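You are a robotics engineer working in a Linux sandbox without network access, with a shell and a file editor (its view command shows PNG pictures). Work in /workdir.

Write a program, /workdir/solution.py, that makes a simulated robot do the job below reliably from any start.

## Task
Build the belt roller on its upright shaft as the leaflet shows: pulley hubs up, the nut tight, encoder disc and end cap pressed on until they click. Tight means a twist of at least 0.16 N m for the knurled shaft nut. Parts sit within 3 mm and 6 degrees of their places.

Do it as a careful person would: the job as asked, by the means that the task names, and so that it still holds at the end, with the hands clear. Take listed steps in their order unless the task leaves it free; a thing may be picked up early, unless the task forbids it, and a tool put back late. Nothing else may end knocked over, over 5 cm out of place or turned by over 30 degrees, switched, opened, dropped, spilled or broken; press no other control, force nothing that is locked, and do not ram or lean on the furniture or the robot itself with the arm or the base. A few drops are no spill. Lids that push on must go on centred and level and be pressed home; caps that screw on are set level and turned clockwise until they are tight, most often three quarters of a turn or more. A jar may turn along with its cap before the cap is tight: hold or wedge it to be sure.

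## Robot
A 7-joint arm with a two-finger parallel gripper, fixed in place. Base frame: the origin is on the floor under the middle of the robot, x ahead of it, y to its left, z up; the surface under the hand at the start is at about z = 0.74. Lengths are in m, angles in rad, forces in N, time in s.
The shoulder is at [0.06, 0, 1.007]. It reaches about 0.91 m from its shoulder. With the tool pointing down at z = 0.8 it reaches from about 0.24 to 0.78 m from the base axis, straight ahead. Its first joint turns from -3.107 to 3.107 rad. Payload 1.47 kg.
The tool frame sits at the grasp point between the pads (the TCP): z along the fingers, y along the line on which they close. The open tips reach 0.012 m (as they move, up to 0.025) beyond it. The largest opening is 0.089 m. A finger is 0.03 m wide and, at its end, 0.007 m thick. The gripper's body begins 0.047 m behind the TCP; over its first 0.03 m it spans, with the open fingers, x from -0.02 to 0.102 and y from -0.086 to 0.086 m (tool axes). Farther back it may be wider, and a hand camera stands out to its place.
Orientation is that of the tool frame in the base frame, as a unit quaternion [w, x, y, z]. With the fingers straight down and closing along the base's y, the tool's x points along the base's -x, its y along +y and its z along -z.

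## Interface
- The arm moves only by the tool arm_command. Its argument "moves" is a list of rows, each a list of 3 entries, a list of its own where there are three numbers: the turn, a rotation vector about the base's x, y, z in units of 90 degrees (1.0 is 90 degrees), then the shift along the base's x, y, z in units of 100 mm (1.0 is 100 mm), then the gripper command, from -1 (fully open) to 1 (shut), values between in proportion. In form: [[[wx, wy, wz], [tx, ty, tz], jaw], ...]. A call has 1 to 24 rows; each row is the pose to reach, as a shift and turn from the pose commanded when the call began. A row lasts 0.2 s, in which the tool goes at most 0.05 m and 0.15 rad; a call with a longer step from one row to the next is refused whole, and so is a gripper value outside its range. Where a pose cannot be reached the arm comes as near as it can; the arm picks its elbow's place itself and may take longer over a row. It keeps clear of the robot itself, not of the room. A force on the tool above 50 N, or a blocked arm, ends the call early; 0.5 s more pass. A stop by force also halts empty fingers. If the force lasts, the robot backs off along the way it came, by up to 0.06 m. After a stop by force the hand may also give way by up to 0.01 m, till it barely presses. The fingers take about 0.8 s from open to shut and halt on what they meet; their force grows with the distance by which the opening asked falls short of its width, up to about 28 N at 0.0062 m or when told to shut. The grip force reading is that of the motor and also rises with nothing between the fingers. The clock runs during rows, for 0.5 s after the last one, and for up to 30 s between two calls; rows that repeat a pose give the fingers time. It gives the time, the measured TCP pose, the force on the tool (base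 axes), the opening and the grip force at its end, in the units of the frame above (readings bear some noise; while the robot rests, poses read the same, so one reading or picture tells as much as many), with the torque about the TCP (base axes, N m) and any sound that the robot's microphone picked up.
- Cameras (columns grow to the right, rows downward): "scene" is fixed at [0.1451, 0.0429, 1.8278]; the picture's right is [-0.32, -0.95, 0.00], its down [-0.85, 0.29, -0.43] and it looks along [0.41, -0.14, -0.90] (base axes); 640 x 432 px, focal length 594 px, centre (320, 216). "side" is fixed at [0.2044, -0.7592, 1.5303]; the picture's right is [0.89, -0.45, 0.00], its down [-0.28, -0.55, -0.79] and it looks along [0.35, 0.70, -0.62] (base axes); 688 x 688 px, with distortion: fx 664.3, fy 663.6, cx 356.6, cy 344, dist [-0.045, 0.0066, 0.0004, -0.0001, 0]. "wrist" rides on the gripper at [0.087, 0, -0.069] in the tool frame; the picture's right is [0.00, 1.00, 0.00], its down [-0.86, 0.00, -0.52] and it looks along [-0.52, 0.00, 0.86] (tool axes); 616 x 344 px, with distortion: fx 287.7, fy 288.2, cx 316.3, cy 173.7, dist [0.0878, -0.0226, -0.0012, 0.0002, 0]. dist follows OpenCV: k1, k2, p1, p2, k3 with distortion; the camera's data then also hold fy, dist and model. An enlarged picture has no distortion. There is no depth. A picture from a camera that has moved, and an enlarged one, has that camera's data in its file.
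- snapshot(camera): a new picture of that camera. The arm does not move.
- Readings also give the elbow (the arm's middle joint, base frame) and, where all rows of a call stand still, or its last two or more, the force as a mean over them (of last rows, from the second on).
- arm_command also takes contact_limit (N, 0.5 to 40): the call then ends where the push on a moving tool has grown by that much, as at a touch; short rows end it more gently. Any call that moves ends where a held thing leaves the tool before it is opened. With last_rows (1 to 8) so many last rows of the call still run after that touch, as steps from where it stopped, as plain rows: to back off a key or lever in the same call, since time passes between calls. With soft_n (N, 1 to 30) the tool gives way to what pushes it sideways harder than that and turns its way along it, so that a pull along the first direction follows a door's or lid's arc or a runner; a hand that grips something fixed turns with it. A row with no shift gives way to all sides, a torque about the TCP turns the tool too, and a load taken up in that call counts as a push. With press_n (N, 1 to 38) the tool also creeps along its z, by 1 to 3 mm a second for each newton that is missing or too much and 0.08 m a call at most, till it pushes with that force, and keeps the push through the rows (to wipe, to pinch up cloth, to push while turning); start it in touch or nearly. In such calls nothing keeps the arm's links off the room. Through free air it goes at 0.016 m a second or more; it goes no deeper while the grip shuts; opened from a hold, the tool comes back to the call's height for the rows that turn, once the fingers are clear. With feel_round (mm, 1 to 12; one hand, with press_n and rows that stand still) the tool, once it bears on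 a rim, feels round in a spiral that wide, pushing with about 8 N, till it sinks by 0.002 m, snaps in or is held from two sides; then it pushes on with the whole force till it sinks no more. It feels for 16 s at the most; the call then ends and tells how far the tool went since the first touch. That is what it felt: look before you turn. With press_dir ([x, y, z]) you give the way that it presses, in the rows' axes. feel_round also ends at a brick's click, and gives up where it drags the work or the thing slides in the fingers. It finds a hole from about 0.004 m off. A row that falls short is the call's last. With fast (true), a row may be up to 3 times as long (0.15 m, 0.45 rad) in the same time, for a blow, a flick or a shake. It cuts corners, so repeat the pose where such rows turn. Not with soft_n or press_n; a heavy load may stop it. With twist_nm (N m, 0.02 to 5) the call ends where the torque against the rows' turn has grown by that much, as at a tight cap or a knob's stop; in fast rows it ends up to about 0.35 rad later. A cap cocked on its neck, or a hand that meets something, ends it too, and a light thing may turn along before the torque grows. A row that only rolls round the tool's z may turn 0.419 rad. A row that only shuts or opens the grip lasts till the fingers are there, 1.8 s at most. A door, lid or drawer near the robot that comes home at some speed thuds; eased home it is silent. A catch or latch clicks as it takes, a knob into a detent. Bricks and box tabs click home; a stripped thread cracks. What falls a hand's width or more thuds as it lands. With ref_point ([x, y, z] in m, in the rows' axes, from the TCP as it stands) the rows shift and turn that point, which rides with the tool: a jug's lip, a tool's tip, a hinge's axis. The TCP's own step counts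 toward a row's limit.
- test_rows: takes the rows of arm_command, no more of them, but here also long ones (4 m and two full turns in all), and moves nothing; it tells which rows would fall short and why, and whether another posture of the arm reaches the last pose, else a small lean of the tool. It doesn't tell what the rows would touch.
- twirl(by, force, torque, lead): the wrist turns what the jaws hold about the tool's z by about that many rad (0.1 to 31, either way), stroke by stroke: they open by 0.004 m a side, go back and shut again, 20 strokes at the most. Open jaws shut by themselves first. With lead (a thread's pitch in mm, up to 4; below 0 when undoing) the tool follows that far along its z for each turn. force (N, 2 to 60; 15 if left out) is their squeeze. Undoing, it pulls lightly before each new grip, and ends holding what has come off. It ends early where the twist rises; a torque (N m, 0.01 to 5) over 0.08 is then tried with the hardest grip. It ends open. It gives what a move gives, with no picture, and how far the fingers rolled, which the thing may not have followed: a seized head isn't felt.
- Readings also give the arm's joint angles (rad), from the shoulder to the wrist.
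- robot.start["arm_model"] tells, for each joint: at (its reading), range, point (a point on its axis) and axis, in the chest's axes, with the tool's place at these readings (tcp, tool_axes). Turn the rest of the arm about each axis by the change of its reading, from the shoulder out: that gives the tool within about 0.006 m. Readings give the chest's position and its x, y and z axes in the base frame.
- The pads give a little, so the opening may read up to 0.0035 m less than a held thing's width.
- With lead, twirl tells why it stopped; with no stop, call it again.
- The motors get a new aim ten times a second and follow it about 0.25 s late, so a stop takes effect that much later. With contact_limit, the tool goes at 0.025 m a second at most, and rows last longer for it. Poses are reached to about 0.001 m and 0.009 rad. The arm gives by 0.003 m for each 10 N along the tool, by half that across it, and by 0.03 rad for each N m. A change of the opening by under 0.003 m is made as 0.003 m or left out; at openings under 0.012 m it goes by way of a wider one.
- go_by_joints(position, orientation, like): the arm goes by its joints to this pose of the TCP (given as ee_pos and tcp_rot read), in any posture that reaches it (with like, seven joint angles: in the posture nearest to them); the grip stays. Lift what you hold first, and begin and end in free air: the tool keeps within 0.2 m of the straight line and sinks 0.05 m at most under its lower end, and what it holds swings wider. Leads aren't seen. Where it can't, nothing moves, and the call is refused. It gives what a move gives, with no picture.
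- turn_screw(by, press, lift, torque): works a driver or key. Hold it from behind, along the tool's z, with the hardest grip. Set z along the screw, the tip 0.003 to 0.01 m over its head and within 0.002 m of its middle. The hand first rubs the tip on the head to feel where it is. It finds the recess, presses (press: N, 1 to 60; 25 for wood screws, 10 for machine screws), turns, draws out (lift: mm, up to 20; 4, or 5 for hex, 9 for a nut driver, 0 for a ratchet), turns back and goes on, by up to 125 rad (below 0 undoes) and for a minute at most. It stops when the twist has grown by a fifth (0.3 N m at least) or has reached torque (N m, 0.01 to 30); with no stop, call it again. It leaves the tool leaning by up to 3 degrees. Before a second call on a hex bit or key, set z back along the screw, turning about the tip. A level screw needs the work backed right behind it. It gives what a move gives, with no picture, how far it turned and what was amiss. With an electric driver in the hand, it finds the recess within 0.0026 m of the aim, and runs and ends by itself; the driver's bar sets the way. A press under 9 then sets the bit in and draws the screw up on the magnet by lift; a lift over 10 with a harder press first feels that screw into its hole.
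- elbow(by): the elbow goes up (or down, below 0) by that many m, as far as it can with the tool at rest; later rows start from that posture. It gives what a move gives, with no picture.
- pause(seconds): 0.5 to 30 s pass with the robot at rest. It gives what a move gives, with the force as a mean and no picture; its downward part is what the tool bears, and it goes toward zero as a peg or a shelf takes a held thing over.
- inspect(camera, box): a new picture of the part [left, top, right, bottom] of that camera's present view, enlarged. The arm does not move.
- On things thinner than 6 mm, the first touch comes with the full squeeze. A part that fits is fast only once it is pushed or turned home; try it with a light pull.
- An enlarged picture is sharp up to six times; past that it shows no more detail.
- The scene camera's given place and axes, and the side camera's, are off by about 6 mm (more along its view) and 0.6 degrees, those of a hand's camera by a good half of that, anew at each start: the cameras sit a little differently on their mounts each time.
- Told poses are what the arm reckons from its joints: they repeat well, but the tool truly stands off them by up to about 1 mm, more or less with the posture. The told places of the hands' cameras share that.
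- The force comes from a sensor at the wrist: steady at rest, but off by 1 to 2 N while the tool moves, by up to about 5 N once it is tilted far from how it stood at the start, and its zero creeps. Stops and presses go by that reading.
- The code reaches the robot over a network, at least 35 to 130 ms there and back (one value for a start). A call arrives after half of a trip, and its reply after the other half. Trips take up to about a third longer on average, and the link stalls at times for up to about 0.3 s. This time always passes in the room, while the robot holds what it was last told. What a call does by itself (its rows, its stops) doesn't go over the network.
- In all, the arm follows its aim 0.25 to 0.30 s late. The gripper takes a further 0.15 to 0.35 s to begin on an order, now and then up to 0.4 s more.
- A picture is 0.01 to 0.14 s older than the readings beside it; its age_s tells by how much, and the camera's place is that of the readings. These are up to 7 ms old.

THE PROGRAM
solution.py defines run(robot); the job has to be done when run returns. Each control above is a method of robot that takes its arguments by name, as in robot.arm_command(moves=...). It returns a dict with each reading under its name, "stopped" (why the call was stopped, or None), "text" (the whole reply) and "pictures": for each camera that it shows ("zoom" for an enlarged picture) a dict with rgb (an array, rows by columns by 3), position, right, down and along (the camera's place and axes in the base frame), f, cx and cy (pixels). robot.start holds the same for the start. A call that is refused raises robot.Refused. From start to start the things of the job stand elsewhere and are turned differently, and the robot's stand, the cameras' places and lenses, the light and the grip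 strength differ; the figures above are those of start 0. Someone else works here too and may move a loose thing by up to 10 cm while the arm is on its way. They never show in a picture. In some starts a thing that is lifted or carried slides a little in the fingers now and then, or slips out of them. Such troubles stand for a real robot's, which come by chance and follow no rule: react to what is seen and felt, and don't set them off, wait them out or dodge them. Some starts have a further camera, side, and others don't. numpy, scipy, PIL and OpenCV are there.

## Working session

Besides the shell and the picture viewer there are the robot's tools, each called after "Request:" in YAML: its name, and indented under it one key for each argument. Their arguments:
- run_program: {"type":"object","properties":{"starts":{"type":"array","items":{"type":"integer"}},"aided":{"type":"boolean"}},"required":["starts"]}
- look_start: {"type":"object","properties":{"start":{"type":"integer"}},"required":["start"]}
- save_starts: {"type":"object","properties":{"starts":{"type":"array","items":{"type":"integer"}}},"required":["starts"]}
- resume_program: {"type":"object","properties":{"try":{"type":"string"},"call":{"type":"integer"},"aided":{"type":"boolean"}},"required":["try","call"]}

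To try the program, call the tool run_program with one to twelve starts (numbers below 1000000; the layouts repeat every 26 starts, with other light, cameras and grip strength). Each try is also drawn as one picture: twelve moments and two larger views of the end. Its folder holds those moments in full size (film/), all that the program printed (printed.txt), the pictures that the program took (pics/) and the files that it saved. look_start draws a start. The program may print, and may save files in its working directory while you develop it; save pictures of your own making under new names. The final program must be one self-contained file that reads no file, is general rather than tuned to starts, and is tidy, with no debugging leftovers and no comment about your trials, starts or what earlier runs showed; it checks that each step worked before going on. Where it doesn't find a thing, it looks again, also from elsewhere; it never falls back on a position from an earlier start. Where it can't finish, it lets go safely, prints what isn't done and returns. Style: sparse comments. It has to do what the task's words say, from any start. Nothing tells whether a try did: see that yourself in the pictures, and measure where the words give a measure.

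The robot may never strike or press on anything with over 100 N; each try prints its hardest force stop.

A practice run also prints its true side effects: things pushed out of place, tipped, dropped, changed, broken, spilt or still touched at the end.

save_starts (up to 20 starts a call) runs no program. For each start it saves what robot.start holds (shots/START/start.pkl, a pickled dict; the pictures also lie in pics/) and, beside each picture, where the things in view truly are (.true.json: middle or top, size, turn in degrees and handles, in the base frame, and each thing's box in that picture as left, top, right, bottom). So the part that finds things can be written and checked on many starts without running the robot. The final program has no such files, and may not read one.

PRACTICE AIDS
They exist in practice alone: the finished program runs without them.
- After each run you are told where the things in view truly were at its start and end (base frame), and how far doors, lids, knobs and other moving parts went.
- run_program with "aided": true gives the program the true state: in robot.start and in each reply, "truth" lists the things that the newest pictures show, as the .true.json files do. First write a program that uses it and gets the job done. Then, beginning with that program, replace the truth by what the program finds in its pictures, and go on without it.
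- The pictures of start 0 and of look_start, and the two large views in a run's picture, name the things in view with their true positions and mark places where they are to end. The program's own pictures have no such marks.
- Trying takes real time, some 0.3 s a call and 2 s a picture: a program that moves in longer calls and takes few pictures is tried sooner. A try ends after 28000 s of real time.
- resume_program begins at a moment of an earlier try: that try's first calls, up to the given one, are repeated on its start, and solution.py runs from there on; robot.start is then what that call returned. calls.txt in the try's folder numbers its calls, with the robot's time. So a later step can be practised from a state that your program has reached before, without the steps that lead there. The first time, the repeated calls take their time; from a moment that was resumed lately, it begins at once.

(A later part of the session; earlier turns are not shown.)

```bash
cd /workdir && cat src/d_shapes.py src/e_bench.py
```

```text
@dataclass(eq=False)
class Kind:
    """A kind of part, with its origin at half height. Bands are the walls that can be gripped: radius, from, to."""
    name: str
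    colour: str
    radius: float
    height: float
    shape: Turned
    bands: np.ndarray
    two_faced: bool


def part_kind(name, colour, section, circles, bands, two_faced=False):
    radius, height = np.max(section, axis=0)
    if two_faced:
        circles = circles + [(r, height - z) for r, z in circles]
    return Kind(name, colour, radius * MM, height * MM, Turned(section, circles, height / 2),
                (np.array(bands) - [0, height / 2, height / 2]) * MM, two_faced)


def sleeve(name, colour, radius, height, circles=()):
    section = [(7, 0), (radius - 0.4, 0), (radius, 0.4), (radius, height - 0.4), (radius - 0.4, height), (7, height),
               (6.3, height - 0.7), (6.3, 0.7)]
    circles = [(6.3, 0.7), (7, 0), (radius - 0.4, 0), (radius, 0.4), *circles]
    return part_kind(name, colour, section, circles, [(radius, 0.5, height - 0.5)], True)


BEARING = sleeve("bearing", "red", 14, 8, [(8.8, 0), (12, 0)])
SHORT = sleeve("short spacer", "dark", 9.5, 10)
LONG = sleeve("long spacer", "blue", 10.5, 22)
NUT = sleeve("nut", "yellow", 15, 13)
PULLEY = part_kind(
    "pulley", "plain",
    [(7, 0), (16.6, 0), (17, 0.4), (17, 1.8), (14, 4), (14, 5), (17, 7.3), (17, 8.6), (16.6, 9), (10.5, 9),
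     (10.5, 15.6), (10.1, 16), (7, 16), (6.3, 15.3), (6.3, 0.7)],
    [(6.3, 0.7), (7, 0), (16.6, 0), (17, 1.8), (17, 7.3), (16.6, 9), (10.5, 9), (10.5, 15.6), (10.1, 16), (7, 16),
     (6.3, 15.3)],
    [(17, 0.4, 8.6), (10.5, 9, 15.5)])
DISC = part_kind(
    "encoder disc", "dark",
    [(4.6, 0), (20, 0), (20, 3), (8, 3), (8, 11.6), (7.6, 12), (4.6, 12), (4, 11.3), (4, 0.7)],
    [(4, 0.7), (20, 0), (14.9, 3), (7.6, 12), (4, 11.3)] + [(8, 3), (4.6, 12)] * 2, [(20, 0, 3), (8, 3, 11.5)])
CAP = part_kind("end cap", "yellow", [(4, 0), (8, 0), (8, 12.3), (5, 15), (0, 15), (0, 12), (4, 12)],
                [(4, 0), (8, 0), (8, 12.3), (5, 15)], [(8, 0, 12.3)])

ORDER = [BEARING, SHORT, PULLEY, PULLEY, PULLEY, LONG, PULLEY, PULLEY, PULLEY, SHORT, BEARING, NUT, DISC, CAP]
KINDS = list(dict.fromkeys(ORDER))
SHAFT_LENGTH = 0.2253
SHAFT_SEAT = 0.034
HANGS = {NUT: 0.0268, DISC: 0.021, CAP: 0.0083}
SHAFT_TIP = Turned([(0, -30), (6, -30), (6, -24.4), (5, -22.4), (4, -22.4), (4, -1.3), (3, 0), (0, 0)],
                   [(3, 0)] * 3 + [(4, -1.3), (5, -22.4)], 0)


class Fixture:
    """A slab with studs (x, y, radius, top) and blocks (x, y, half x, half y, top) on it, in mm from the bench."""

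    def __init__(self, half, top, studs, blocks=(), label=None):
        self.half, self.top = np.array(half) * MM, top * MM
        self.label = label and corners(*np.array(label) * MM)
        self.solids = [(corners(0, 0, *self.half, self.top), 0.0)]
        self.solids += [(corners(*np.array(block) * MM), 0.0) for block in blocks]
        outlines, rings = [side for outline, _ in self.solids[:2] for side in sides(outline)], []
        for x, y, radius, height in np.array(studs) * MM:
            self.solids.append((np.array([[x, y, height]]), radius))
            points, tangents = ring(radius, height)
            rings.append((points + [x, y, 0], tangents))
        self.shape, self.studs = Drawn(outlines + rings), Drawn(rings)


PLATE = Fixture((40, 60), 10, [(x, y, r, z) for x in (-27, 27) for y in (-47, 47)
                               for r, z in ((5.85, 10.8), (4.4, 13.1), (2, 16))] + [(0, 0, 9, 33.8)],
                [(0, 0, 18, 26, 28), (-21, -17, 4, 5, 24)])
BOARDS = [Fixture((75, half), 8, [(x, y, 5, 14) for x in (-22, 40) for y in (-step, 0, step)],
                  label=(-66, 0, 6, 46, 8)) for half, step in ((100, 64), (95, 60))]


@dataclass(eq=False)
class Thing:
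    kind: object
    p: np.ndarray
    rot: np.ndarray
    score: float = 0.0

    @property
    def axis(self):
        return self.rot[:, 2]

    def placed(self, points):
        return self.p + points @ self.rot.T

    def lowest(self):
        points = self.placed(self.kind.shape.rings[0])
        return points[points[:, 2].argmin()]


def poses_of(kind, spot, level):
    """Ways in which a part may rest near a spot: upright, leaning, on its side and upside down."""
    tilts = [(0, 1), (15, 8), (30, 12), (46, 16)] + [(90, 24)] * (kind is not DISC)
    tilts += [(140, 12), (160, 8), (180, 1)] * (not kind.two_faced)
    for tilt, count in tilts:
        for k in range(count // 2 if tilt == 90 and kind.two_faced else count):
            rot = turn(heading(2 * np.pi * k / count) * np.radians(tilt))
            yield Thing(kind, np.r_[spot[:2], level - (kind.shape.rings[0] @ rot[2]).min()], rot)


def refit(part, view, shift, tilt):
    blurs = [round(blur * MM * view.scale(part.p)) for blur in (0.7, 0.5, 0.3, 0.15, 0, 0)]
    freedom = leeway(shift * np.eye(3), tilt * part.rot.T[:2])
    return Thing(part.kind, *fit(part.kind.shape, part.p, part.rot, [view], freedom, blurs))


def triangulated(fits, views):
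    """Joins fits made in single views; the arm's reckoning differs a little from one to the next."""
    trust = [max(one.score, 0.01) ** 2 for one in fits]
    rays = [unit(one.p - view.origin) for one, view in zip(fits, views)]
    across = [np.eye(3) - 0.98 * np.outer(ray, ray) for ray in rays]
    p = np.linalg.solve(np.average(across, 0, trust), np.average([a @ one.p for a, one in zip(across, fits)], 0, trust))
    misses = [np.linalg.norm(a @ (one.p - p)) for a, one in zip(across, fits)]
    score = np.mean([one.score * np.exp(-(miss / 0.004) ** 2) for one, miss in zip(fits, misses)])
    return Thing(fits[0].kind, p, frame_on(unit(np.average([one.axis for one in fits], 0, trust))), score)


MAP_CORNER = np.array([0.1, -0.8])
MAP_SIZE = (1000, 1600)
WALL_SLOPES = np.where(np.abs(np.arange(MAP_SIZE[1]) * MM + MAP_CORNER[1]) < 0.5, 1.9, 1000)  # The leaflet leans back.
BIN_DEPTH = 0.09


def cells(points):
    """Row and column in a map of the bench, a millimetre each."""
    return np.clip(np.round((points[..., :2] - MAP_CORNER) / MM), 0, np.array(MAP_SIZE) - 1).astype(np.int32)


def map_points(window, height):
    rows, columns = np.mgrid[window]
    return np.dstack([MAP_CORNER[0] + rows * MM, MAP_CORNER[1] + columns * MM, np.full(rows.shape, height)])


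def paint(image, points, margin, value):
    hull = cv2.convexHull(cells(points)[:, ::-1].copy())
    cv2.fillConvexPoly(image, hull, value)
    cv2.polylines(image, [np.vstack([hull, hull[:1]])], True, value, max(2 * round(margin / MM), 1))
    return image


def peaks(response, least, apart):
    """Cells of the highest responses, strongest first."""
    response = response.copy()
    while response.max() > least:
        row, column = np.unravel_index(response.argmax(), response.shape)
        yield np.array([row, column])
        cv2.circle(response, (int(column), int(row)), apart, 0, -1)


def ring_response(field, radius):
    rows, columns = np.mgrid[-24:25, -24:25]
    weight = np.exp(-(np.hypot(rows, columns) - radius) ** 2)
    angle = 2 * np.arctan2(rows, columns)
    return sum(cv2.filter2D(field[..., k], -1, (wave * weight / weight.sum()).astype(np.float32))
               for k, wave in enumerate((np.cos(angle), np.sin(angle))))


class Bench:
    """What is known of the bench and of the things on it."""

    def __init__(self):
        self.level = 0.74
        self.plate = self.tip = self.mat = self.room = self.to_wall = self.back = None
        self.boards, self.parts, self.stack = [], [], []

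    def seat(self):
        return self.level + SHAFT_SEAT + sum(kind.height for kind in self.stack)

    def rest_for(self, kind):
        """The height at which the next part comes to rest, before it is screwed or pressed home."""
        return self.tip[2] - HANGS[kind] if kind in HANGS else self.seat()

    def free_spot(self, without=None):
        points = map_points(np.s_[280:480:5, 0:1600:5], self.level)
        room = np.minimum(self.room[280:480:5, ::5], self.to_wall[280:480:5, ::5] - 0.1)
        for part in self.parts:
            if part is not without:
                room = np.minimum(room, np.linalg.norm(points - part.p, axis=-1) - part.kind.radius)
        worth = np.minimum(room, 0.06) - 0.05 * np.linalg.norm(points - [0.5, self.tip[1], self.level], axis=-1)
        return points[np.unravel_index(worth.argmax(), worth.shape)]

    def shaft_solids(self):
        top = self.level + SHAFT_SEAT
        yield from ((self.tip[2], 0.004), (self.tip[2] - 0.023, 0.006), (top, 0.01))
        for kind in self.stack:
            yield from ((top + kind.height / 2 + high, radius) for radius, _, high in kind.bands)
            top += kind.height

    def solids(self, without=None):
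        """Outlines, each with a radius to add all round. They count as solid down to the bench."""
        for fixture in [self.plate] + self.boards:
            yield from ((fixture.placed(outline), radius) for outline, radius in fixture.kind.solids)
        yield from ((np.r_[self.tip[:2], top][None], radius) for top, radius in self.shaft_solids())
        yield from ((part.placed(part.kind.shape.rings[0]), 0.0) for part in self.parts if part is not without)

    def heights(self, margin, without=None):
        image = np.full(MAP_SIZE, self.level, np.float32)
        for points, radius in sorted(self.solids(without), key=lambda solid: solid[0][:, 2].max()):
            paint(image, points, radius + margin, points[:, 2].max())
        walled = self.to_wall <= margin
        image = np.maximum(image, self.level + walled * (0.005 + np.cumsum(walled, 0) * WALL_SLOPES * MM))
        if margin > 0.0055:
            image[cells(np.array([self.back - BIN_DEPTH - margin, 0]))[0]:] = self.level + 1
        return image

    def from_above(self, view, height):
        """The view laid onto the map: its window there, the picture and which cells it shows."""
        rows, columns = view.rgb.shape[:2]
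        reach = cells(np.array([view.on_plane((u, v), height) for u in (0, columns) for v in (0, rows)]))
        window = tuple(slice(low, high + 1) for low, high in zip(reach.min(0), reach.max(0)))
        points = map_points(window, height)
        return window, sample(view.rgb, view.project(points)), view.shows(points, 2)

    def is_bare(self, rgb):
        return np.linalg.norm(tint(rgb) - self.mat, axis=-1) < 0.11

    def find_fixtures(self, views):
        self.mat = np.median([tint(view.rgb)[::4, ::4] for view in views], axis=(0, 1, 2))
        bare = np.zeros(MAP_SIZE, bool)
        for view in views:
            window, rgb, shown = self.from_above(view, self.level + 0.004)
            bare[window] |= shown & self.is_bare(rgb)
        self.boards = list(self.find_slabs(~bare, BOARDS, views))
        self.plate = self.plate or next(self.find_slabs(~bare, [PLATE], views), None)
        if self.plate is None:
            raise Trouble("the shaft's base is not in sight")
        if self.tip is None:
            self.tip = self.plate.p + UP * SHAFT_LENGTH
        wall = (~bare).astype(np.uint8)
        first = cells(np.array([0.36, 0]))[0]
        for fixture in [self.plate] + self.boards:
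            paint(wall, fixture.placed(fixture.kind.solids[0][0]), 0.008, 0)
        wall[:first] = cv2.morphologyEx(wall, cv2.MORPH_OPEN, np.ones((51, 51)))[first + 26]
        wall = cv2.morphologyEx(wall, cv2.MORPH_OPEN, np.ones((51, 51)))
        self.room = cv2.distanceTransform(bare.astype(np.uint8), cv2.DIST_L2, 5) * MM
        self.to_wall = cv2.distanceTransform(1 - wall, cv2.DIST_L2, 5) * MM
        self.back = MAP_CORNER[0] + MM * np.flatnonzero((wall == 0).sum(1) > 250).max()

    def find_slabs(self, covered, kinds, views):
        step, half = 4, kinds[0].half
        coarse = covered[::step, ::step].astype(np.float32)
        offsets = np.dstack(np.mgrid[-36:37, -36:37]) * step * MM
        yaws, responses = np.radians(np.arange(-90, 90, 3)), []
        for yaw in yaws:
            out = (np.abs(offsets @ turn(UP * yaw)[:2, :2]) - half).max(-1)
            body, rim, round_it = out < 0, np.abs(out + 0.006) < 0.006, np.abs(out - 0.008) < 0.006
            kernel = (body / body.sum() + rim / rim.sum()) / 2 - round_it / round_it.sum()
            responses.append(cv2.filter2D(coarse, -1, kernel.astype(np.float32)))
        best, turned = np.max(responses, axis=0), np.argmax(responses, axis=0)
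        freedom = leeway(0.006 * np.eye(3)[:2], [0.04 * UP])
        for cell in itertools.islice(peaks(best, 0.73, 30), len(kinds)):
            p = np.r_[MAP_CORNER + cell * step * MM, self.level]
            yield max((Thing(kind, *fit(kind.shape, p, turn(UP * (yaws[turned[tuple(cell)]] + flip)), views,
                                        freedom, [5, 3, 2, 1, 1, 0])) for kind in kinds for flip in (0, np.pi)),
                      key=lambda thing: thing.score + 0.03 * thing.rot[0, 0])

    def colours(self, rgb, view):
        red, blue = np.moveaxis(tint(rgb) - self.mat - [0.23, 0.09], -1, 0)
        return {"red": (red > 0.22) & (blue > -0.25), "blue": blue > 0.3, "yellow": blue < -0.33,
                "dark": rgb[..., 1] < 0.8 * np.median(view.rgb[::4, ::4, 1])}

    def behind_shaft(self, eye, points):
        """Which points the shaft, or what is on it, hides from the eye."""
        hidden = np.zeros(points.shape[:-1], bool)
        rays = (eye - points)[..., :2] / (eye - points)[..., 2:]
        aside = self.tip[:2] - points[..., :2]
        nearest = np.sum(aside * rays, -1) / (np.sum(rays * rays, -1) + 1e-9)
        for top, radius in self.shaft_solids():
            rise = np.clip(nearest, 0, top - points[..., 2])
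            hidden |= np.linalg.norm(aside - rays * rise[..., None], axis=-1) < radius + 0.002
        return hidden

    def spots(self, view):
        """Places in a view where a part may be, with the colour seen there."""
        window, rgb, shown = self.from_above(view, self.level + 0.011)
        points = map_points(window, self.level + 0.011)
        fixed, label, studs = (np.zeros(MAP_SIZE, np.uint8) for _ in range(3))
        for fixture in [self.plate] + self.boards:
            paint(fixed, fixture.placed(fixture.kind.solids[0][0]), 0.004, 1)
            for outline, radius in fixture.kind.solids[1:]:
                paint(studs, fixture.placed(outline), radius, 1)
        for board in self.boards:
            paint(label, board.placed(board.kind.label), 0.002, 1)
        usable = shown & (self.to_wall[window] > 0.012) & (studs[window] == 0) & ~self.behind_shaft(view.origin, points)
        masks = self.colours(rgb, view)
        masks["yellow"] &= label[window] == 0
        masks["dark"] &= ~self.is_bare(rgb)
        masks["plain"] = ~self.is_bare(rgb) & (fixed[window] == 0) | masks["dark"]
        responses = [(colour, cv2.GaussianBlur((mask & usable).astype(np.float32), (0, 0), 9), 0.08)
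                     for colour, mask in masks.items()]
        field = edge_field(rgb)
        responses += [(colour, (ring_response(field, outer) + ring_response(field, inner)) * usable, 0.5)
                      for colour, outer, inner in (("plain", 17, 10.5), ("dark", 9.5, 6.5), ("red", 12, 8.8))]
        for colour, response, least in responses:
            highest = response == cv2.dilate(response, np.ones((9, 9)))
            for row, column in itertools.islice(peaks(response * highest, least, 12), 30):
                if view.shows(points[row, column], 12) and 0.33 < points[row, column, 0] < 0.93:
                    yield colour, points[row, column]

    def views_of(self, point, views):
        clear = [view for view in views if view.shows(point, 0.012 * view.scale(point))
                 and not self.behind_shaft(view.origin, point)]
        return sorted(clear, key=lambda view: -view.scale(point))[:2]

    def has_its_colour(self, part, views):
        offsets = np.dstack(np.mgrid[-14:15, -14:15]) / 14
        inside, shares = np.linalg.norm(offsets, axis=-1) < 1, {}
        for view in views:
            patch = sample(view.rgb, view.project(part.p + part.kind.radius * offsets @ view.pose()[1][:2]))
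            for colour, mask in self.colours(patch, view).items():
                shares[colour] = shares.get(colour, 0) + mask[inside].mean() / len(views)
        strongest = max(("red", "blue", "yellow"), key=shares.get)
        if shares[strongest] > 0.17:
            return part.kind.colour == strongest
        return part.kind.colour == "plain" or part.kind.colour == "dark" and shares["dark"] > 0.35

    def at_rest(self, part, views):
        """Sets a fitted part down on what is under it. An unlikely pose loses some of its score."""
        flat = abs(part.axis[2]) > np.cos(0.12)
        rested = Thing(part.kind, part.p, frame_on(UP * np.sign(part.axis[2])) if flat else part.rot, part.score)
        gap = rested.lowest()[2] - self.support(part.p if flat else rested.lowest())
        if abs(gap) < 0.003 + 0.002 / (views[0].scale(part.p) * MM):
            ray = sum(unit(part.p - view.origin) for view in views)
            rested.p = part.p - ray * gap / ray[2]
        else:
            rested.score -= 0.08 if gap > -0.007 else 0.3
        rested.score -= 0.03 * (not flat) + 0.03 * (part.axis[2] < 0.5 and not part.kind.two_faced)
        return rested

    def recognise(self, kind, spot, views, reach, poses=None):
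        """The best fitting pose of a part near a spot, out of the first so many that it may have."""
        guesses = []
        for guess in itertools.islice(poses_of(kind, spot, self.support(spot)), poses):
            places, scores = zip(*(seek(kind.shape, guess.p, guess.rot, view, reach) for view in views))
            guesses.append((sum(scores), places, guess.rot))
        found = []
        for _, places, rot in guesses[:1] + sorted(guesses[1:], key=lambda guess: -guess[0])[:4]:
            fits = [refit(Thing(kind, p, rot), view, 0.0015, 0.1 if found else 0.01) for p, view in zip(places, views)]
            found.append(self.at_rest(triangulated(fits, views), views))
        return max(found, key=lambda part: part.score)

    def find_parts(self, views, wanted):
        spots, found, self.parts = [], [], []
        fixed = self.heights(0)
        for colour, point in itertools.chain(*map(self.spots, views)):
            if not any(colour == other and np.linalg.norm(point - near) < 0.008 for other, near in spots):
                spots.append((colour, point))
        for poses in (1, None):
            sure = [part for part in found if part.score > 0.43 and part.kind not in (SHORT, CAP)]
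            for (colour, point), kind in itertools.product(spots, KINDS):
                near = self.views_of(point, views)
                explained = any(np.linalg.norm(point - part.p) < part.kind.radius + 0.004 for part in sure)
                if near and kind.colour == colour and kind in wanted and not explained:
                    part = self.recognise(kind, point, near, 0.01, poses)
                    points = part.placed(kind.shape.rings[0])
                    sunk = np.mean(fixed[tuple(cells(points).T)] > points[:, 2] + 0.004)
                    if part.score > 0.26 and sunk < 0.1 and self.has_its_colour(part, near):
                        found.append(part)
        for part in sorted(found, key=lambda part: (0.15 - part.score) * part.kind.radius ** 0.5):
            clash = any(np.linalg.norm((part.p - other.p)[:2]) < max(part.kind.radius, other.kind.radius) + 0.002
                        for other in self.parts)
            if not clash and len(self.parts_of(part.kind)) < wanted.count(part.kind):
                self.parts.append(part)

    def parts_of(self, kind):
        return [part for part in self.parts if part.kind is kind]

    def support(self, point):
        for fixture in [self.plate] + self.boards:
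            if np.all(np.abs((point - fixture.p) @ fixture.rot)[:2] < fixture.kind.half):
                return self.level + fixture.kind.top
        return self.level
```

```bash
cd /workdir && cat src/f_plan.py src/g_scout.py
```

```text
JAW_GAP = 0.0045
PAD_HALF = 0.0155
QUIET_FALL = 0.07
LEANS = np.radians([-165, -150, -135, -125, -105, -90, -75, -55, -35, -20, -10, 0, 10, 20, 30, 38, 45, 53, 60, 75,
                    90, 105, 125, 135, 150, 165, 180])


def box(xs, ys, zs, spacing):
    """Points on the faces of a box given in mm."""
    steps = [np.linspace(a, b, int(np.ceil(abs(b - a) / spacing)) + 1) for a, b in (xs, ys, zs)]
    grid = np.stack(np.meshgrid(*steps, indexing="ij"), -1)
    inner = np.zeros(grid.shape[:3], bool)
    inner[1:-1, 1:-1, 1:-1] = True
    return grid[~inner] * MM


def mirrored(points):
    return np.vstack([points, points * [1, -1, 1]])


BODY = np.vstack([
    box((-20, 28), (-52, 52), (-72, -47), 9), box((-37, 37), (-52, 52), (-150, -80), 11),
    box((-56, -37), (-16, 16), (-120, -83), 9), box((-10, 10), (-62, -42), (-172, -155), 10),
    box((-12.5, 12.5), (-12.5, 12.5), (-12.5, 12.5), 7) @ turn([0, -0.545, 0]).T + [0.093, 0, -0.083],
    box((0, 58), (-5, 5), (-5, 5), 8) @ turn([0, -0.6, 0]).T + [0.037, 0, -0.123]])
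FLANGE = np.outer(np.arange(-0.29, -0.15, 0.02), UP)


def finger(narrow, wide):
    """One finger's pad, back and knuckle, over the range of openings."""
    tip, inner, outer = max(tip_reach(narrow), tip_reach(wide)) / MM, narrow / MM / 2, wide / MM / 2
    knuckle = [box((-14, 14), (outer + 10 + out, outer + 10 + out), (tip - 44 - 0.7 * out,) * 2, 7)
               for out in range(0, 40, 7)]
    return (box((-15.5, 15.5), (inner, outer + 7), (tip - 40, tip), 6.3),
            box((-9, 9), (outer + 7, outer + 13), (tip - 50, tip - 9), 7), np.vstack(knuckle))


def hand(narrow, wide):
    """The hand as groups of points, each with the room it needs beside and below it."""
    pad, back, knuckle = finger(narrow, wide)
    return [(mirrored(np.vstack([pad, back])), 0.002, 0.0007),
            (np.vstack([mirrored(knuckle), BODY]), 0.006, 0.006), (FLANGE, 0.05, 0.045)]


@dataclass
class Grip:
    p: np.ndarray
    rot: np.ndarray
    width: float
    held: Thing
    direct: bool
    cost: float


def pad_places(lean, kind, band):
    """Where a part's middle may lie between the pads, with its axis at this lean, and what each place costs."""
    radius, low, high = band
    tip, up = tip_reach(2 * radius), np.array([np.sin(lean), -np.cos(lean)])
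    middles = np.dstack(np.meshgrid(np.arange(-13, 14) * 0.0015, tip + np.arange(-20, 8) * 0.0007)).reshape(-1, 2)
    touch = middles[:, None] + np.linspace(low - high, high - low, 41)[:, None] / 2 * up
    overlap = (high - low) * np.min([np.mean((np.abs(touch[..., 0] + dx) < PAD_HALF) & (touch[..., 1] + dz < tip), 1)
                                     for dx, dz in ((0.001, 0), (-0.001, 0), (0, 0.0005))], axis=0)
    places = middles - up * (low + high) / 2
    keep = overlap > min(0.003, 0.8 * (high - low))
    if radius < kind.radius:
        pad_corners = np.array([[x, z] for x in (-PAD_HALF, PAD_HALF) for z in (tip, tip - 0.04)])
        keep &= (pad_corners @ up).min() - places @ up > low + 0.0006
    costs = 700 * np.maximum(0.0065 - overlap, 0) + 10 * np.abs(middles[:, 0]) + 40 * (tip - middles[:, 1])
    order = np.flatnonzero(keep)[np.argsort(costs[keep])]
    return np.insert(places[order], 1, 0, axis=1), costs[order]


class Planner:
    """Plans against a height map of the bench, so that whatever is clear stays clear on the way straight up."""

    def __init__(self, bench, model, without=None):
        self.bench, self.model, self.without = bench, model, without
        self.maps = {}

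    def heights(self, points, margin):
        if margin not in self.maps:
            self.maps[margin] = self.bench.heights(margin, self.without)
        at = cells(points)
        return self.maps[margin][at[..., 0], at[..., 1]]

    def lift(self, groups, p, rot, extra=0.0):
        """How far the tool has to rise from each of these poses to be clear."""
        needs = []
        for points, margin, headroom in groups:
            points = p[..., None, :] + points @ np.swapaxes(rot, -1, -2)
            needs.append((self.heights(points, margin + extra) + headroom - points[..., 2]).max(-1))
        return np.max(needs, axis=0)

    def posture(self, p, rot, seed=None):
        """Joint angles that reach the pose with wrist and forearm clear, or None."""
        q = self.model.solve(p, rot, seed)
        if q is None:
            return None
        _, _, joints, axes = self.model.forward(q)
        links = np.vstack([np.linspace(joints[5], joints[3], 10) + side * axes[5] for side in (-0.05, 0, 0.05)])
        return q if np.all(self.heights(links, 0.05) + 0.045 < links[:, 2]) else None

    def crossing(self, start, goal, groups):
        """Poses for going up, across and down from one pose to another."""
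        spin = turn_between(start[1], goal[1])
        travel = np.linalg.norm((goal[0] - start[0])[:2]) + 0.15 * np.linalg.norm(spin)
        shares = np.linspace(0, 1, int(travel / 0.008) + 2)
        places, rots = start[0] + np.outer(shares, goal[0] - start[0]), turn(np.outer(shares, spin)) @ start[1]
        lifts = self.lift(groups, places, rots)
        between = np.minimum(shares, 1 - shares) * travel > 0.03
        if between.any():
            lifts[between] = self.lift(groups, places[between], rots[between], 0.008)
        lowest = self.lift([(groups[0][0], 0.002, 0.0)], places * [0, 0, 1] + [0.3, 0, 0], rots)
        height = np.max(places[:, 2] + np.maximum(lifts + 0.012, lowest + 0.04))
        return [(np.r_[p[:2], max(p[2], height)], rot) for p, rot in (start, goal)] + [goal]

    def can_follow(self, start, poses):
        q = self.model.solve(*start)
        for (a, a_rot), (b, b_rot) in zip([start] + poses, poses):
            spin = turn_between(a_rot, b_rot)
            count = int(np.ceil(np.linalg.norm(b - a) / 0.04 + np.linalg.norm(spin) / 0.25))
            for share in np.arange(1, count + 1) / max(count, 1):
                before, q = q, self.posture(a + share * (b - a), turn(share * spin) @ a_rot, q)
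                if q is None or before is not None and np.abs(q - before).max() > 0.9:
                    return False
        return True

    def route(self, start, goal, groups, carrying):
        """Poses that lead to the goal. What is carried is kept low."""
        level, tip = self.bench.level, self.bench.tip
        direct = self.crossing(start, goal, groups)
        if not (carrying and direct[0][0][2] > level + 0.12) and self.can_follow(start, direct):
            return direct
        spots = [goal[0] + radius * heading(a) for radius in (0.07, 0.12) for a in np.arange(12) * np.pi / 6]
        spots += [np.array([x, tip[1] + y, 0]) for x in (0.42, 0.53) for y in (-0.3, -0.15, 0, 0.15, 0.3)]
        spots += [start[0] + 0.08 * heading(a) for a in np.arange(6) * np.pi / 3]

        def through(*vias):
            stops = [start, *vias, goal]
            return [pose for a, b in zip(stops, stops[1:]) for pose in self.crossing(a, b, groups)[:2]] + [goal]

        def fingers_down(p):
            return tool_axes(self.model.azimuth(p))

        options = [direct, through(*((p, fingers_down(p)) for p, _ in (start, goal)))]
        for spot in spots:
            via = np.r_[spot[:2], level if carrying else min(start[0][2], goal[0][2])]
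            options += [through((via, rot)) for rot in (goal[1], start[1], fingers_down(spot))]

        def cost(poses):
            places = np.array([start[0]] + [p for p, _ in poses])
            steps, above = np.diff(places, axis=0), (places[1:, 2] + places[:-1, 2]) / 2 - level
            spins = sum(np.linalg.norm(turn_between(a[1], b[1])) * (1 + 8 * carrying * (b[0][2] - level))
                        for a, b in zip([start] + poses, poses))
            return np.linalg.norm(steps, axis=1) @ (1 + 20 * carrying * above) + 0.08 * spins

        for poses in sorted(options, key=cost):
            if self.can_follow(start, poses):
                return poses
        raise Trouble("no way leads there")

    def threadings(self, held, width):
        """Ways to bring a held part down the shaft, best first: cost, tool rotation, the part's lowest height."""
        tip, half = self.bench.tip, held.kind.height / 2
        seat = np.r_[tip[:2], self.bench.rest_for(held.kind) + half]
        upright = frame_on(held.axis).T
        ahead = self.model.azimuth(tip) - np.arctan2(*upright[1::-1, 1]) - np.pi / 2
        yaws = np.radians(np.arange(-150, 151, 15))
        rots = turn(np.outer(ahead + yaws, UP)) @ upright
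        lifts = np.maximum(self.lift(hand(width, width + 2 * JAW_GAP), seat - rots @ held.p, rots), 0)
        lean = np.arccos(-held.axis[2])
        costs = (np.where(lifts > QUIET_FALL, 9 + 50 * (lifts - QUIET_FALL), 0) + 5 * lifts + 1.2 * lean ** 2
                 + 0.4 * np.abs(np.abs(yaws) - min(2 * lean, 1.0)) + 2 * (held.axis[0] < -0.2))
        for k in np.argsort(costs):
            low = seat + UP * lifts[k]
            if lifts[k] < 0.003 or low[2] + half < tip[2] - 0.03:
                q = self.posture(tip + UP * (half + 0.025) - rots[k] @ held.p, rots[k])
                if q is not None and self.posture(low - rots[k] @ held.p, rots[k], q) is not None:
                    yield costs[k], rots[k], low[2]

    def settings(self, held, width):
        """Ways to set a held part down on free bench, upright or else on its side: cost, TCP, tool rotation."""
        spot, groups = self.bench.free_spot(self.without), hand(width, width + 2 * JAW_GAP)
        upright = frame_on(held.axis).T
        for cost, base in [(0, upright)] + [(6, turn(upright[:, 1] * a) @ upright) for a in (-np.pi / 2, np.pi / 2)]:
            ahead = self.model.azimuth(spot) - np.arctan2(*base[1::-1, 1]) - np.pi / 2
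            for yaw in np.radians([0, 45, -45, 90, -90, 135, -135]):
                rot = turn(UP * (ahead + yaw)) @ base
                p = spot - rot @ held.p * [1, 1, 0] - UP * (held.placed(held.kind.shape.rings[0]) @ rot[2]).min()
                lift = max(self.lift(groups, p, rot), 0)
                if lift < 0.002 and self.posture(p, rot) is not None:
                    yield cost, p + UP * lift, rot

    def grips(self, part, to_shaft=True):
        """Grips on a part, best first. A direct one goes on to the shaft, any other to the bench first."""
        kind, queue, count = part.kind, [], itertools.count()
        places = functools.cache(lambda lean, band: pad_places(lean, kind, kind.bands[band]))

        def held_at(place, lean):
            return Thing(kind, place, turn([0, np.pi - lean, 0]))

        @functools.cache
        def onward(lean, band, index):
            held, width = held_at(places(lean, band)[0][index], lean), 2 * kind.bands[band][0]
            ways = [(cost, True) for cost, *_ in itertools.islice(self.threadings(held, width), int(to_shaft))]
            if not ways or ways[0][0] > 7:
                ways += [(cost + 7, False) for cost, *_ in itertools.islice(self.settings(held, width), 1)]
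            return min(ways, default=(np.inf, False))

        for axis in [part.axis, -part.axis][:1 + kind.two_faced]:
            level = unit(np.cross(UP, axis)) if abs(axis[2]) < 0.999 else unit(np.cross(heading(0), axis))
            for around, lean in itertools.product(np.radians(np.arange(0, 360, 15)), LEANS):
                y = turn(axis * around) @ level
                z = turn(y * lean) @ -axis
                rot = np.c_[np.cross(y, z), y, z]
                if z[2] < -0.45 and abs(y[2]) < 0.65:
                    aside = np.angle(np.exp(1j * (np.arctan2(y[1], y[0]) + np.pi / 2 - self.model.azimuth(part.p))))
                    cost = 0.25 * aside ** 2 + 2 * abs(y[2]) + 0.5 * (1 + z[2])
                    for band in range(len(kind.bands)):
                        if len(places(lean, band)[1]):
                            least = places(lean, band)[1][0] + 2 * (len(kind.bands) - 1 - band)
                            queue.append((cost + least + onward(lean, band, 0)[0], next(count), (rot, lean, band)))
        heapq.heapify(queue)
        while queue and queue[0][0] < np.inf:
            cost, _, entry = heapq.heappop(queue)
            if isinstance(entry, Grip):
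                yield entry
                continue
            rot, lean, band = entry
            (offsets, costs), width = places(lean, band), 2 * kind.bands[band][0]
            groups, spots = hand(width, width + 2 * JAW_GAP), part.p - offsets @ rot.T
            clear = np.flatnonzero(self.lift(groups[:1], spots, rot) <= 0)
            clear = np.r_[clear[:12], clear[12::4]]
            clear = clear[self.lift(groups[1:], spots[clear], rot) <= 0][:12] if len(clear) else clear
            if len(clear):
                cramped = self.lift(groups, spots[clear], rot, 0.003) > 0
                k = clear[np.argmin(costs[clear] + 1.5 * cramped)]
                q = self.posture(spots[k], rot)
                if q is not None and self.posture(spots[k] + 0.045 * UP, rot, q) is not None:
                    further, direct = onward(lean, band, k)
                    cost += np.min(costs[clear] + 1.5 * cramped) - costs[0] + further - onward(lean, band, 0)[0]
                    grip = Grip(spots[k], rot, width, held_at(offsets[k], lean), direct, cost)
                    heapq.heappush(queue, (cost, next(count), grip))


READY = np.array([0.43, 0.0, 1.08]), tool_axes(0, np.radians(15))
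SURVEY_BOX = np.array([0.174, 0, 0.852, 0.65])
ROUND_THE_SHAFT = [(-135, 0, 0, 0), (-90, 0, -0.01, -0.09), (-70, 35, -0.06, 0.07), (-20, 0, -0.02, 0.09),
                   (0, 35, -0.1, 0), (20, 0, -0.02, -0.09), (70, 35, -0.06, -0.07), (90, 0, -0.01, 0.09),
                   (135, 0, 0, 0)]


class Scout:
    """Moves the hand about and keeps the picture of the bench up to date."""

    def __init__(self, robot):
        self.arm, self.bench = Arm(robot), Bench()
        self.camera = Camera(self.arm)
        self.chance = np.random.default_rng(0)

    def planner(self, without=None):
        return Planner(self.bench, self.arm.model, without)

    def step(self, p, rot=None, **options):
        stop = self.arm.move(p, rot, dwell=1, **options)
        if stop:
            raise Trouble(stop)

    def go(self, p, rot, load=None, without=None):
        arm = self.arm
        groups = hand(arm.opening, arm.opening)
        if load:
            groups.append((load.placed(load.kind.shape.rings[0]), 0.003, 0.0))
        for pose in self.planner(without).route((arm.p, arm.rot), (p, rot), groups, bool(load)):
            if np.linalg.norm(pose[0] - arm.p) > 0.0004 or np.linalg.norm(turn_between(arm.rot, pose[1])) > 0.005:
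                self.step(*pose)
                if abs(arm.q[2]) > 0.8:
                    arm.call("elbow", by=0.15)

    def get_ready(self):
        """Goes to the pose above the bench's near edge, with the elbow straight up."""
        if self.bench.to_wall is not None:
            try:
                self.go(*READY)
            except Trouble:
                self.arm.move(np.r_[self.arm.p[:2], READY[0][2]])
        self.arm.jaws(FULL_OPENING)
        stop = self.arm.swing(self.arm.model.solve(*READY))
        if stop:
            raise Trouble(stop)

    def sweep(self, shifted):
        self.get_ready()
        shift = shifted * self.chance.uniform([-0.05, -0.08, 0], [0, 0, 0.02])
        box, views = SURVEY_BOX * np.tile(self.camera.lens["rgb"].shape[1::-1], 2), []
        for row, (x, lean) in enumerate(((0.72, 31), (0.6, 22), (0.43, 15))):
            for y in (0.36, 0.12, -0.12, -0.36)[::(-1) ** row]:
                self.step(np.array([x, y, 1.04]) + shift, tool_axes(0, np.radians(lean)))
                views.append(self.camera.window(box))
        return views

    def survey(self, views=()):
        wanted = ORDER[len(self.bench.stack):]
        for attempt in range(3):
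            if attempt or not views:
                views = [*self.sweep(True), *views[:12]]
            self.bench.find_fixtures(views)
            self.bench.find_parts(views, wanted)
            if len(self.bench.parts) == len(wanted):
                return

    def feel_level(self):
        arm, spot = self.arm, self.bench.free_spot()
        arm.jaws(0.028)
        self.go(spot + UP * (tip_reach(arm.opening) + 0.025), tool_axes(arm.model.azimuth(spot)))
        if not arm.rows(-0.05 * UP, step=0.002, contact_limit=3):
            raise Trouble("the bench was not felt")
        rise = arm.p[2] - tip_reach(arm.opening) - self.bench.level
        self.step(arm.p + 0.04 * UP)
        if abs(rise) > 0.006:
            raise Trouble("the fingers met something other than the bench")
        self.bench.level += rise
        for fixture in [self.bench.plate] + self.bench.boards:
            fixture.p[2] = self.bench.level
        self.bench.tip[2] = self.bench.level + SHAFT_LENGTH

    def calibrate(self):
        """Finds the camera's error on its mount, and the shaft, from pictures taken all round it."""
        arm, bench, camera = self.arm, self.bench, self.camera
        arm.jaws(FULL_OPENING)
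        planner, pairs = self.planner(), []
        for yaw, lean, ahead, aside in ROUND_THE_SHAFT:
            yaw = arm.model.azimuth(bench.tip) + np.radians(yaw)
            rot = tool_axes(yaw, np.radians(lean))
            for back in (0, 0.02, 0.04):
                p = bench.tip + turn(UP * yaw) @ [ahead, aside, 0.06] - back * heading(0)
                if planner.lift(hand(arm.opening, arm.opening), p, rot) < 0 and planner.posture(p, rot) is not None:
                    self.go(p, rot)
                    pairs.append((camera.look(bench.plate.p, 0.075), camera.look(bench.tip, 0.02)))
                    break
        self.pairs = pairs
        self.adjust(pairs)

    def adjust(self, pairs):
        bench, camera = self.bench, self.camera
        marks = np.vstack([PLATE.solids[0][0], [0, 0, 0.028]])

        def placed(x):
            return Thing(PLATE, np.r_[x[6:8], bench.level], turn(UP * x[8]))

        def misses(x):
            seen = [(view, placed(x).placed(marks), pixels, 0.6) for view, pixels in plates]
            seen += [(view, x[9:], pixels, 1) for view, pixels in tips]
            gaps = [weight * (view.project(at, x[:6]) - pixels).ravel() / view.scale(np.atleast_2d(at)[0])
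                    for view, at, pixels, weight in seen]
            upright = x[9:] - placed(x).p - UP * SHAFT_LENGTH
            return np.concatenate(gaps + [0.5 * upright, 0.03 * x[:3], 0.02 * x[3:6]]) / MM

        x = np.r_[camera.error, bench.plate.p[:2], np.arctan2(*bench.plate.rot[1::-1, 0]), bench.tip]
        for reach in (0.012, 0.004, 0.002):
            plates, tips = [], []
            for far, near in pairs:
                p = seek(PLATE.shape, bench.plate.p, bench.plate.rot, far, reach)[0]
                plate = Thing(PLATE, *fit(PLATE.studs, p, bench.plate.rot, [far],
                                          leeway(0.002 * np.eye(3), [0.02 * UP]), [2, 1, 1, 0, 0]))
                if plate.score > 0.25:
                    plates.append((far, far.project(plate.placed(marks))))
                tip, score = self.tip_in(near, reach)
                if score > 0.25:
                    tips.append((near, near.project(tip)))
            x = least_squares(misses, x, loss="cauchy", f_scale=0.5, x_scale=MM).x
            camera.error, bench.plate, bench.tip = x[:6], placed(x), x[9:]
            self.report = len(plates), len(tips), np.sqrt(np.mean(misses(x) ** 2)), np.abs(misses(x)).max()
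        if min(len(plates), len(tips)) < 4 or np.median(np.abs(misses(x))) > 0.6:
            raise Trouble("the pictures of the shaft do not agree")

    def tip_in(self, view, reach):
        p = seek(SHAFT_TIP, self.bench.tip, np.eye(3), view, reach)[0]
        return fit(SHAFT_TIP, p, np.eye(3), [view], leeway(MM * view.pose()[1][:2]), [3, 2, 1, 0, 0])[::2]

    def viewpoints(self, part, hidden=0.1):
        """Tool poses from which the camera has a clear view of a part, and the direction of that view."""
        camera, planner = self.camera, self.planner()
        groups, rim = hand(FULL_OPENING, FULL_OPENING), part.placed(part.kind.shape.rings[0])
        for distance, yaw, lean, side in itertools.product((0.24, 0.31, 0.38), (0, 45, -45, 90, -90), (15, 0, 31, 45),
                                                           (0.35, -0.35)):
            rot = tool_axes(self.arm.model.azimuth(part.p) + np.radians(yaw), np.radians(lean))
            ray = rot @ (unit(np.array([side, -0.2, 1])) @ camera.axes)
            eye = part.p - distance * ray
            p = eye - rot @ camera.place
            if (planner.lift(groups, p, rot, 0.01) < -0.02 and self.bench.behind_shaft(eye, rim).mean() <= hidden
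                    and planner.posture(p, rot) is not None):
                yield p, rot, ray

    def close_views(self, part, hidden=0.1):
        """Enlarged pictures of a part, from well apart."""
        rays = []
        for p, rot, ray in self.viewpoints(part, hidden):
            if all(degrees_between(ray, other) > 22 for other in rays):
                self.go(p, rot)
                if self.arm.width < FULL_OPENING:
                    self.arm.jaws(FULL_OPENING)
                rays.append(ray)
                yield self.camera.look(part.p, 0.03)

    def study(self, part):
        """The part's pose as seen from close by."""
        views = list(itertools.islice(self.close_views(part), 2))
        if len(views) < 2:
            raise Trouble(f"there is no clear view of the {part.kind.name}")
        found = self.bench.recognise(part.kind, part.p, views, 0.008)
        self.views = views
        if found.score < 0.26 or not self.bench.has_its_colour(found, views):
            raise Trouble(f"the {part.kind.name} is not where it was seen")
        part.p, part.rot, part.score = found.p, found.rot, found.score

    def sight(self, part, reach, view):
        """Where a part that should lie just so shows in a view."""
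        guess = Thing(part.kind, seek(part.kind.shape, part.p, part.rot, view, reach)[0], part.rot)
        return refit(guess, view, 0.001, 0.02)
```

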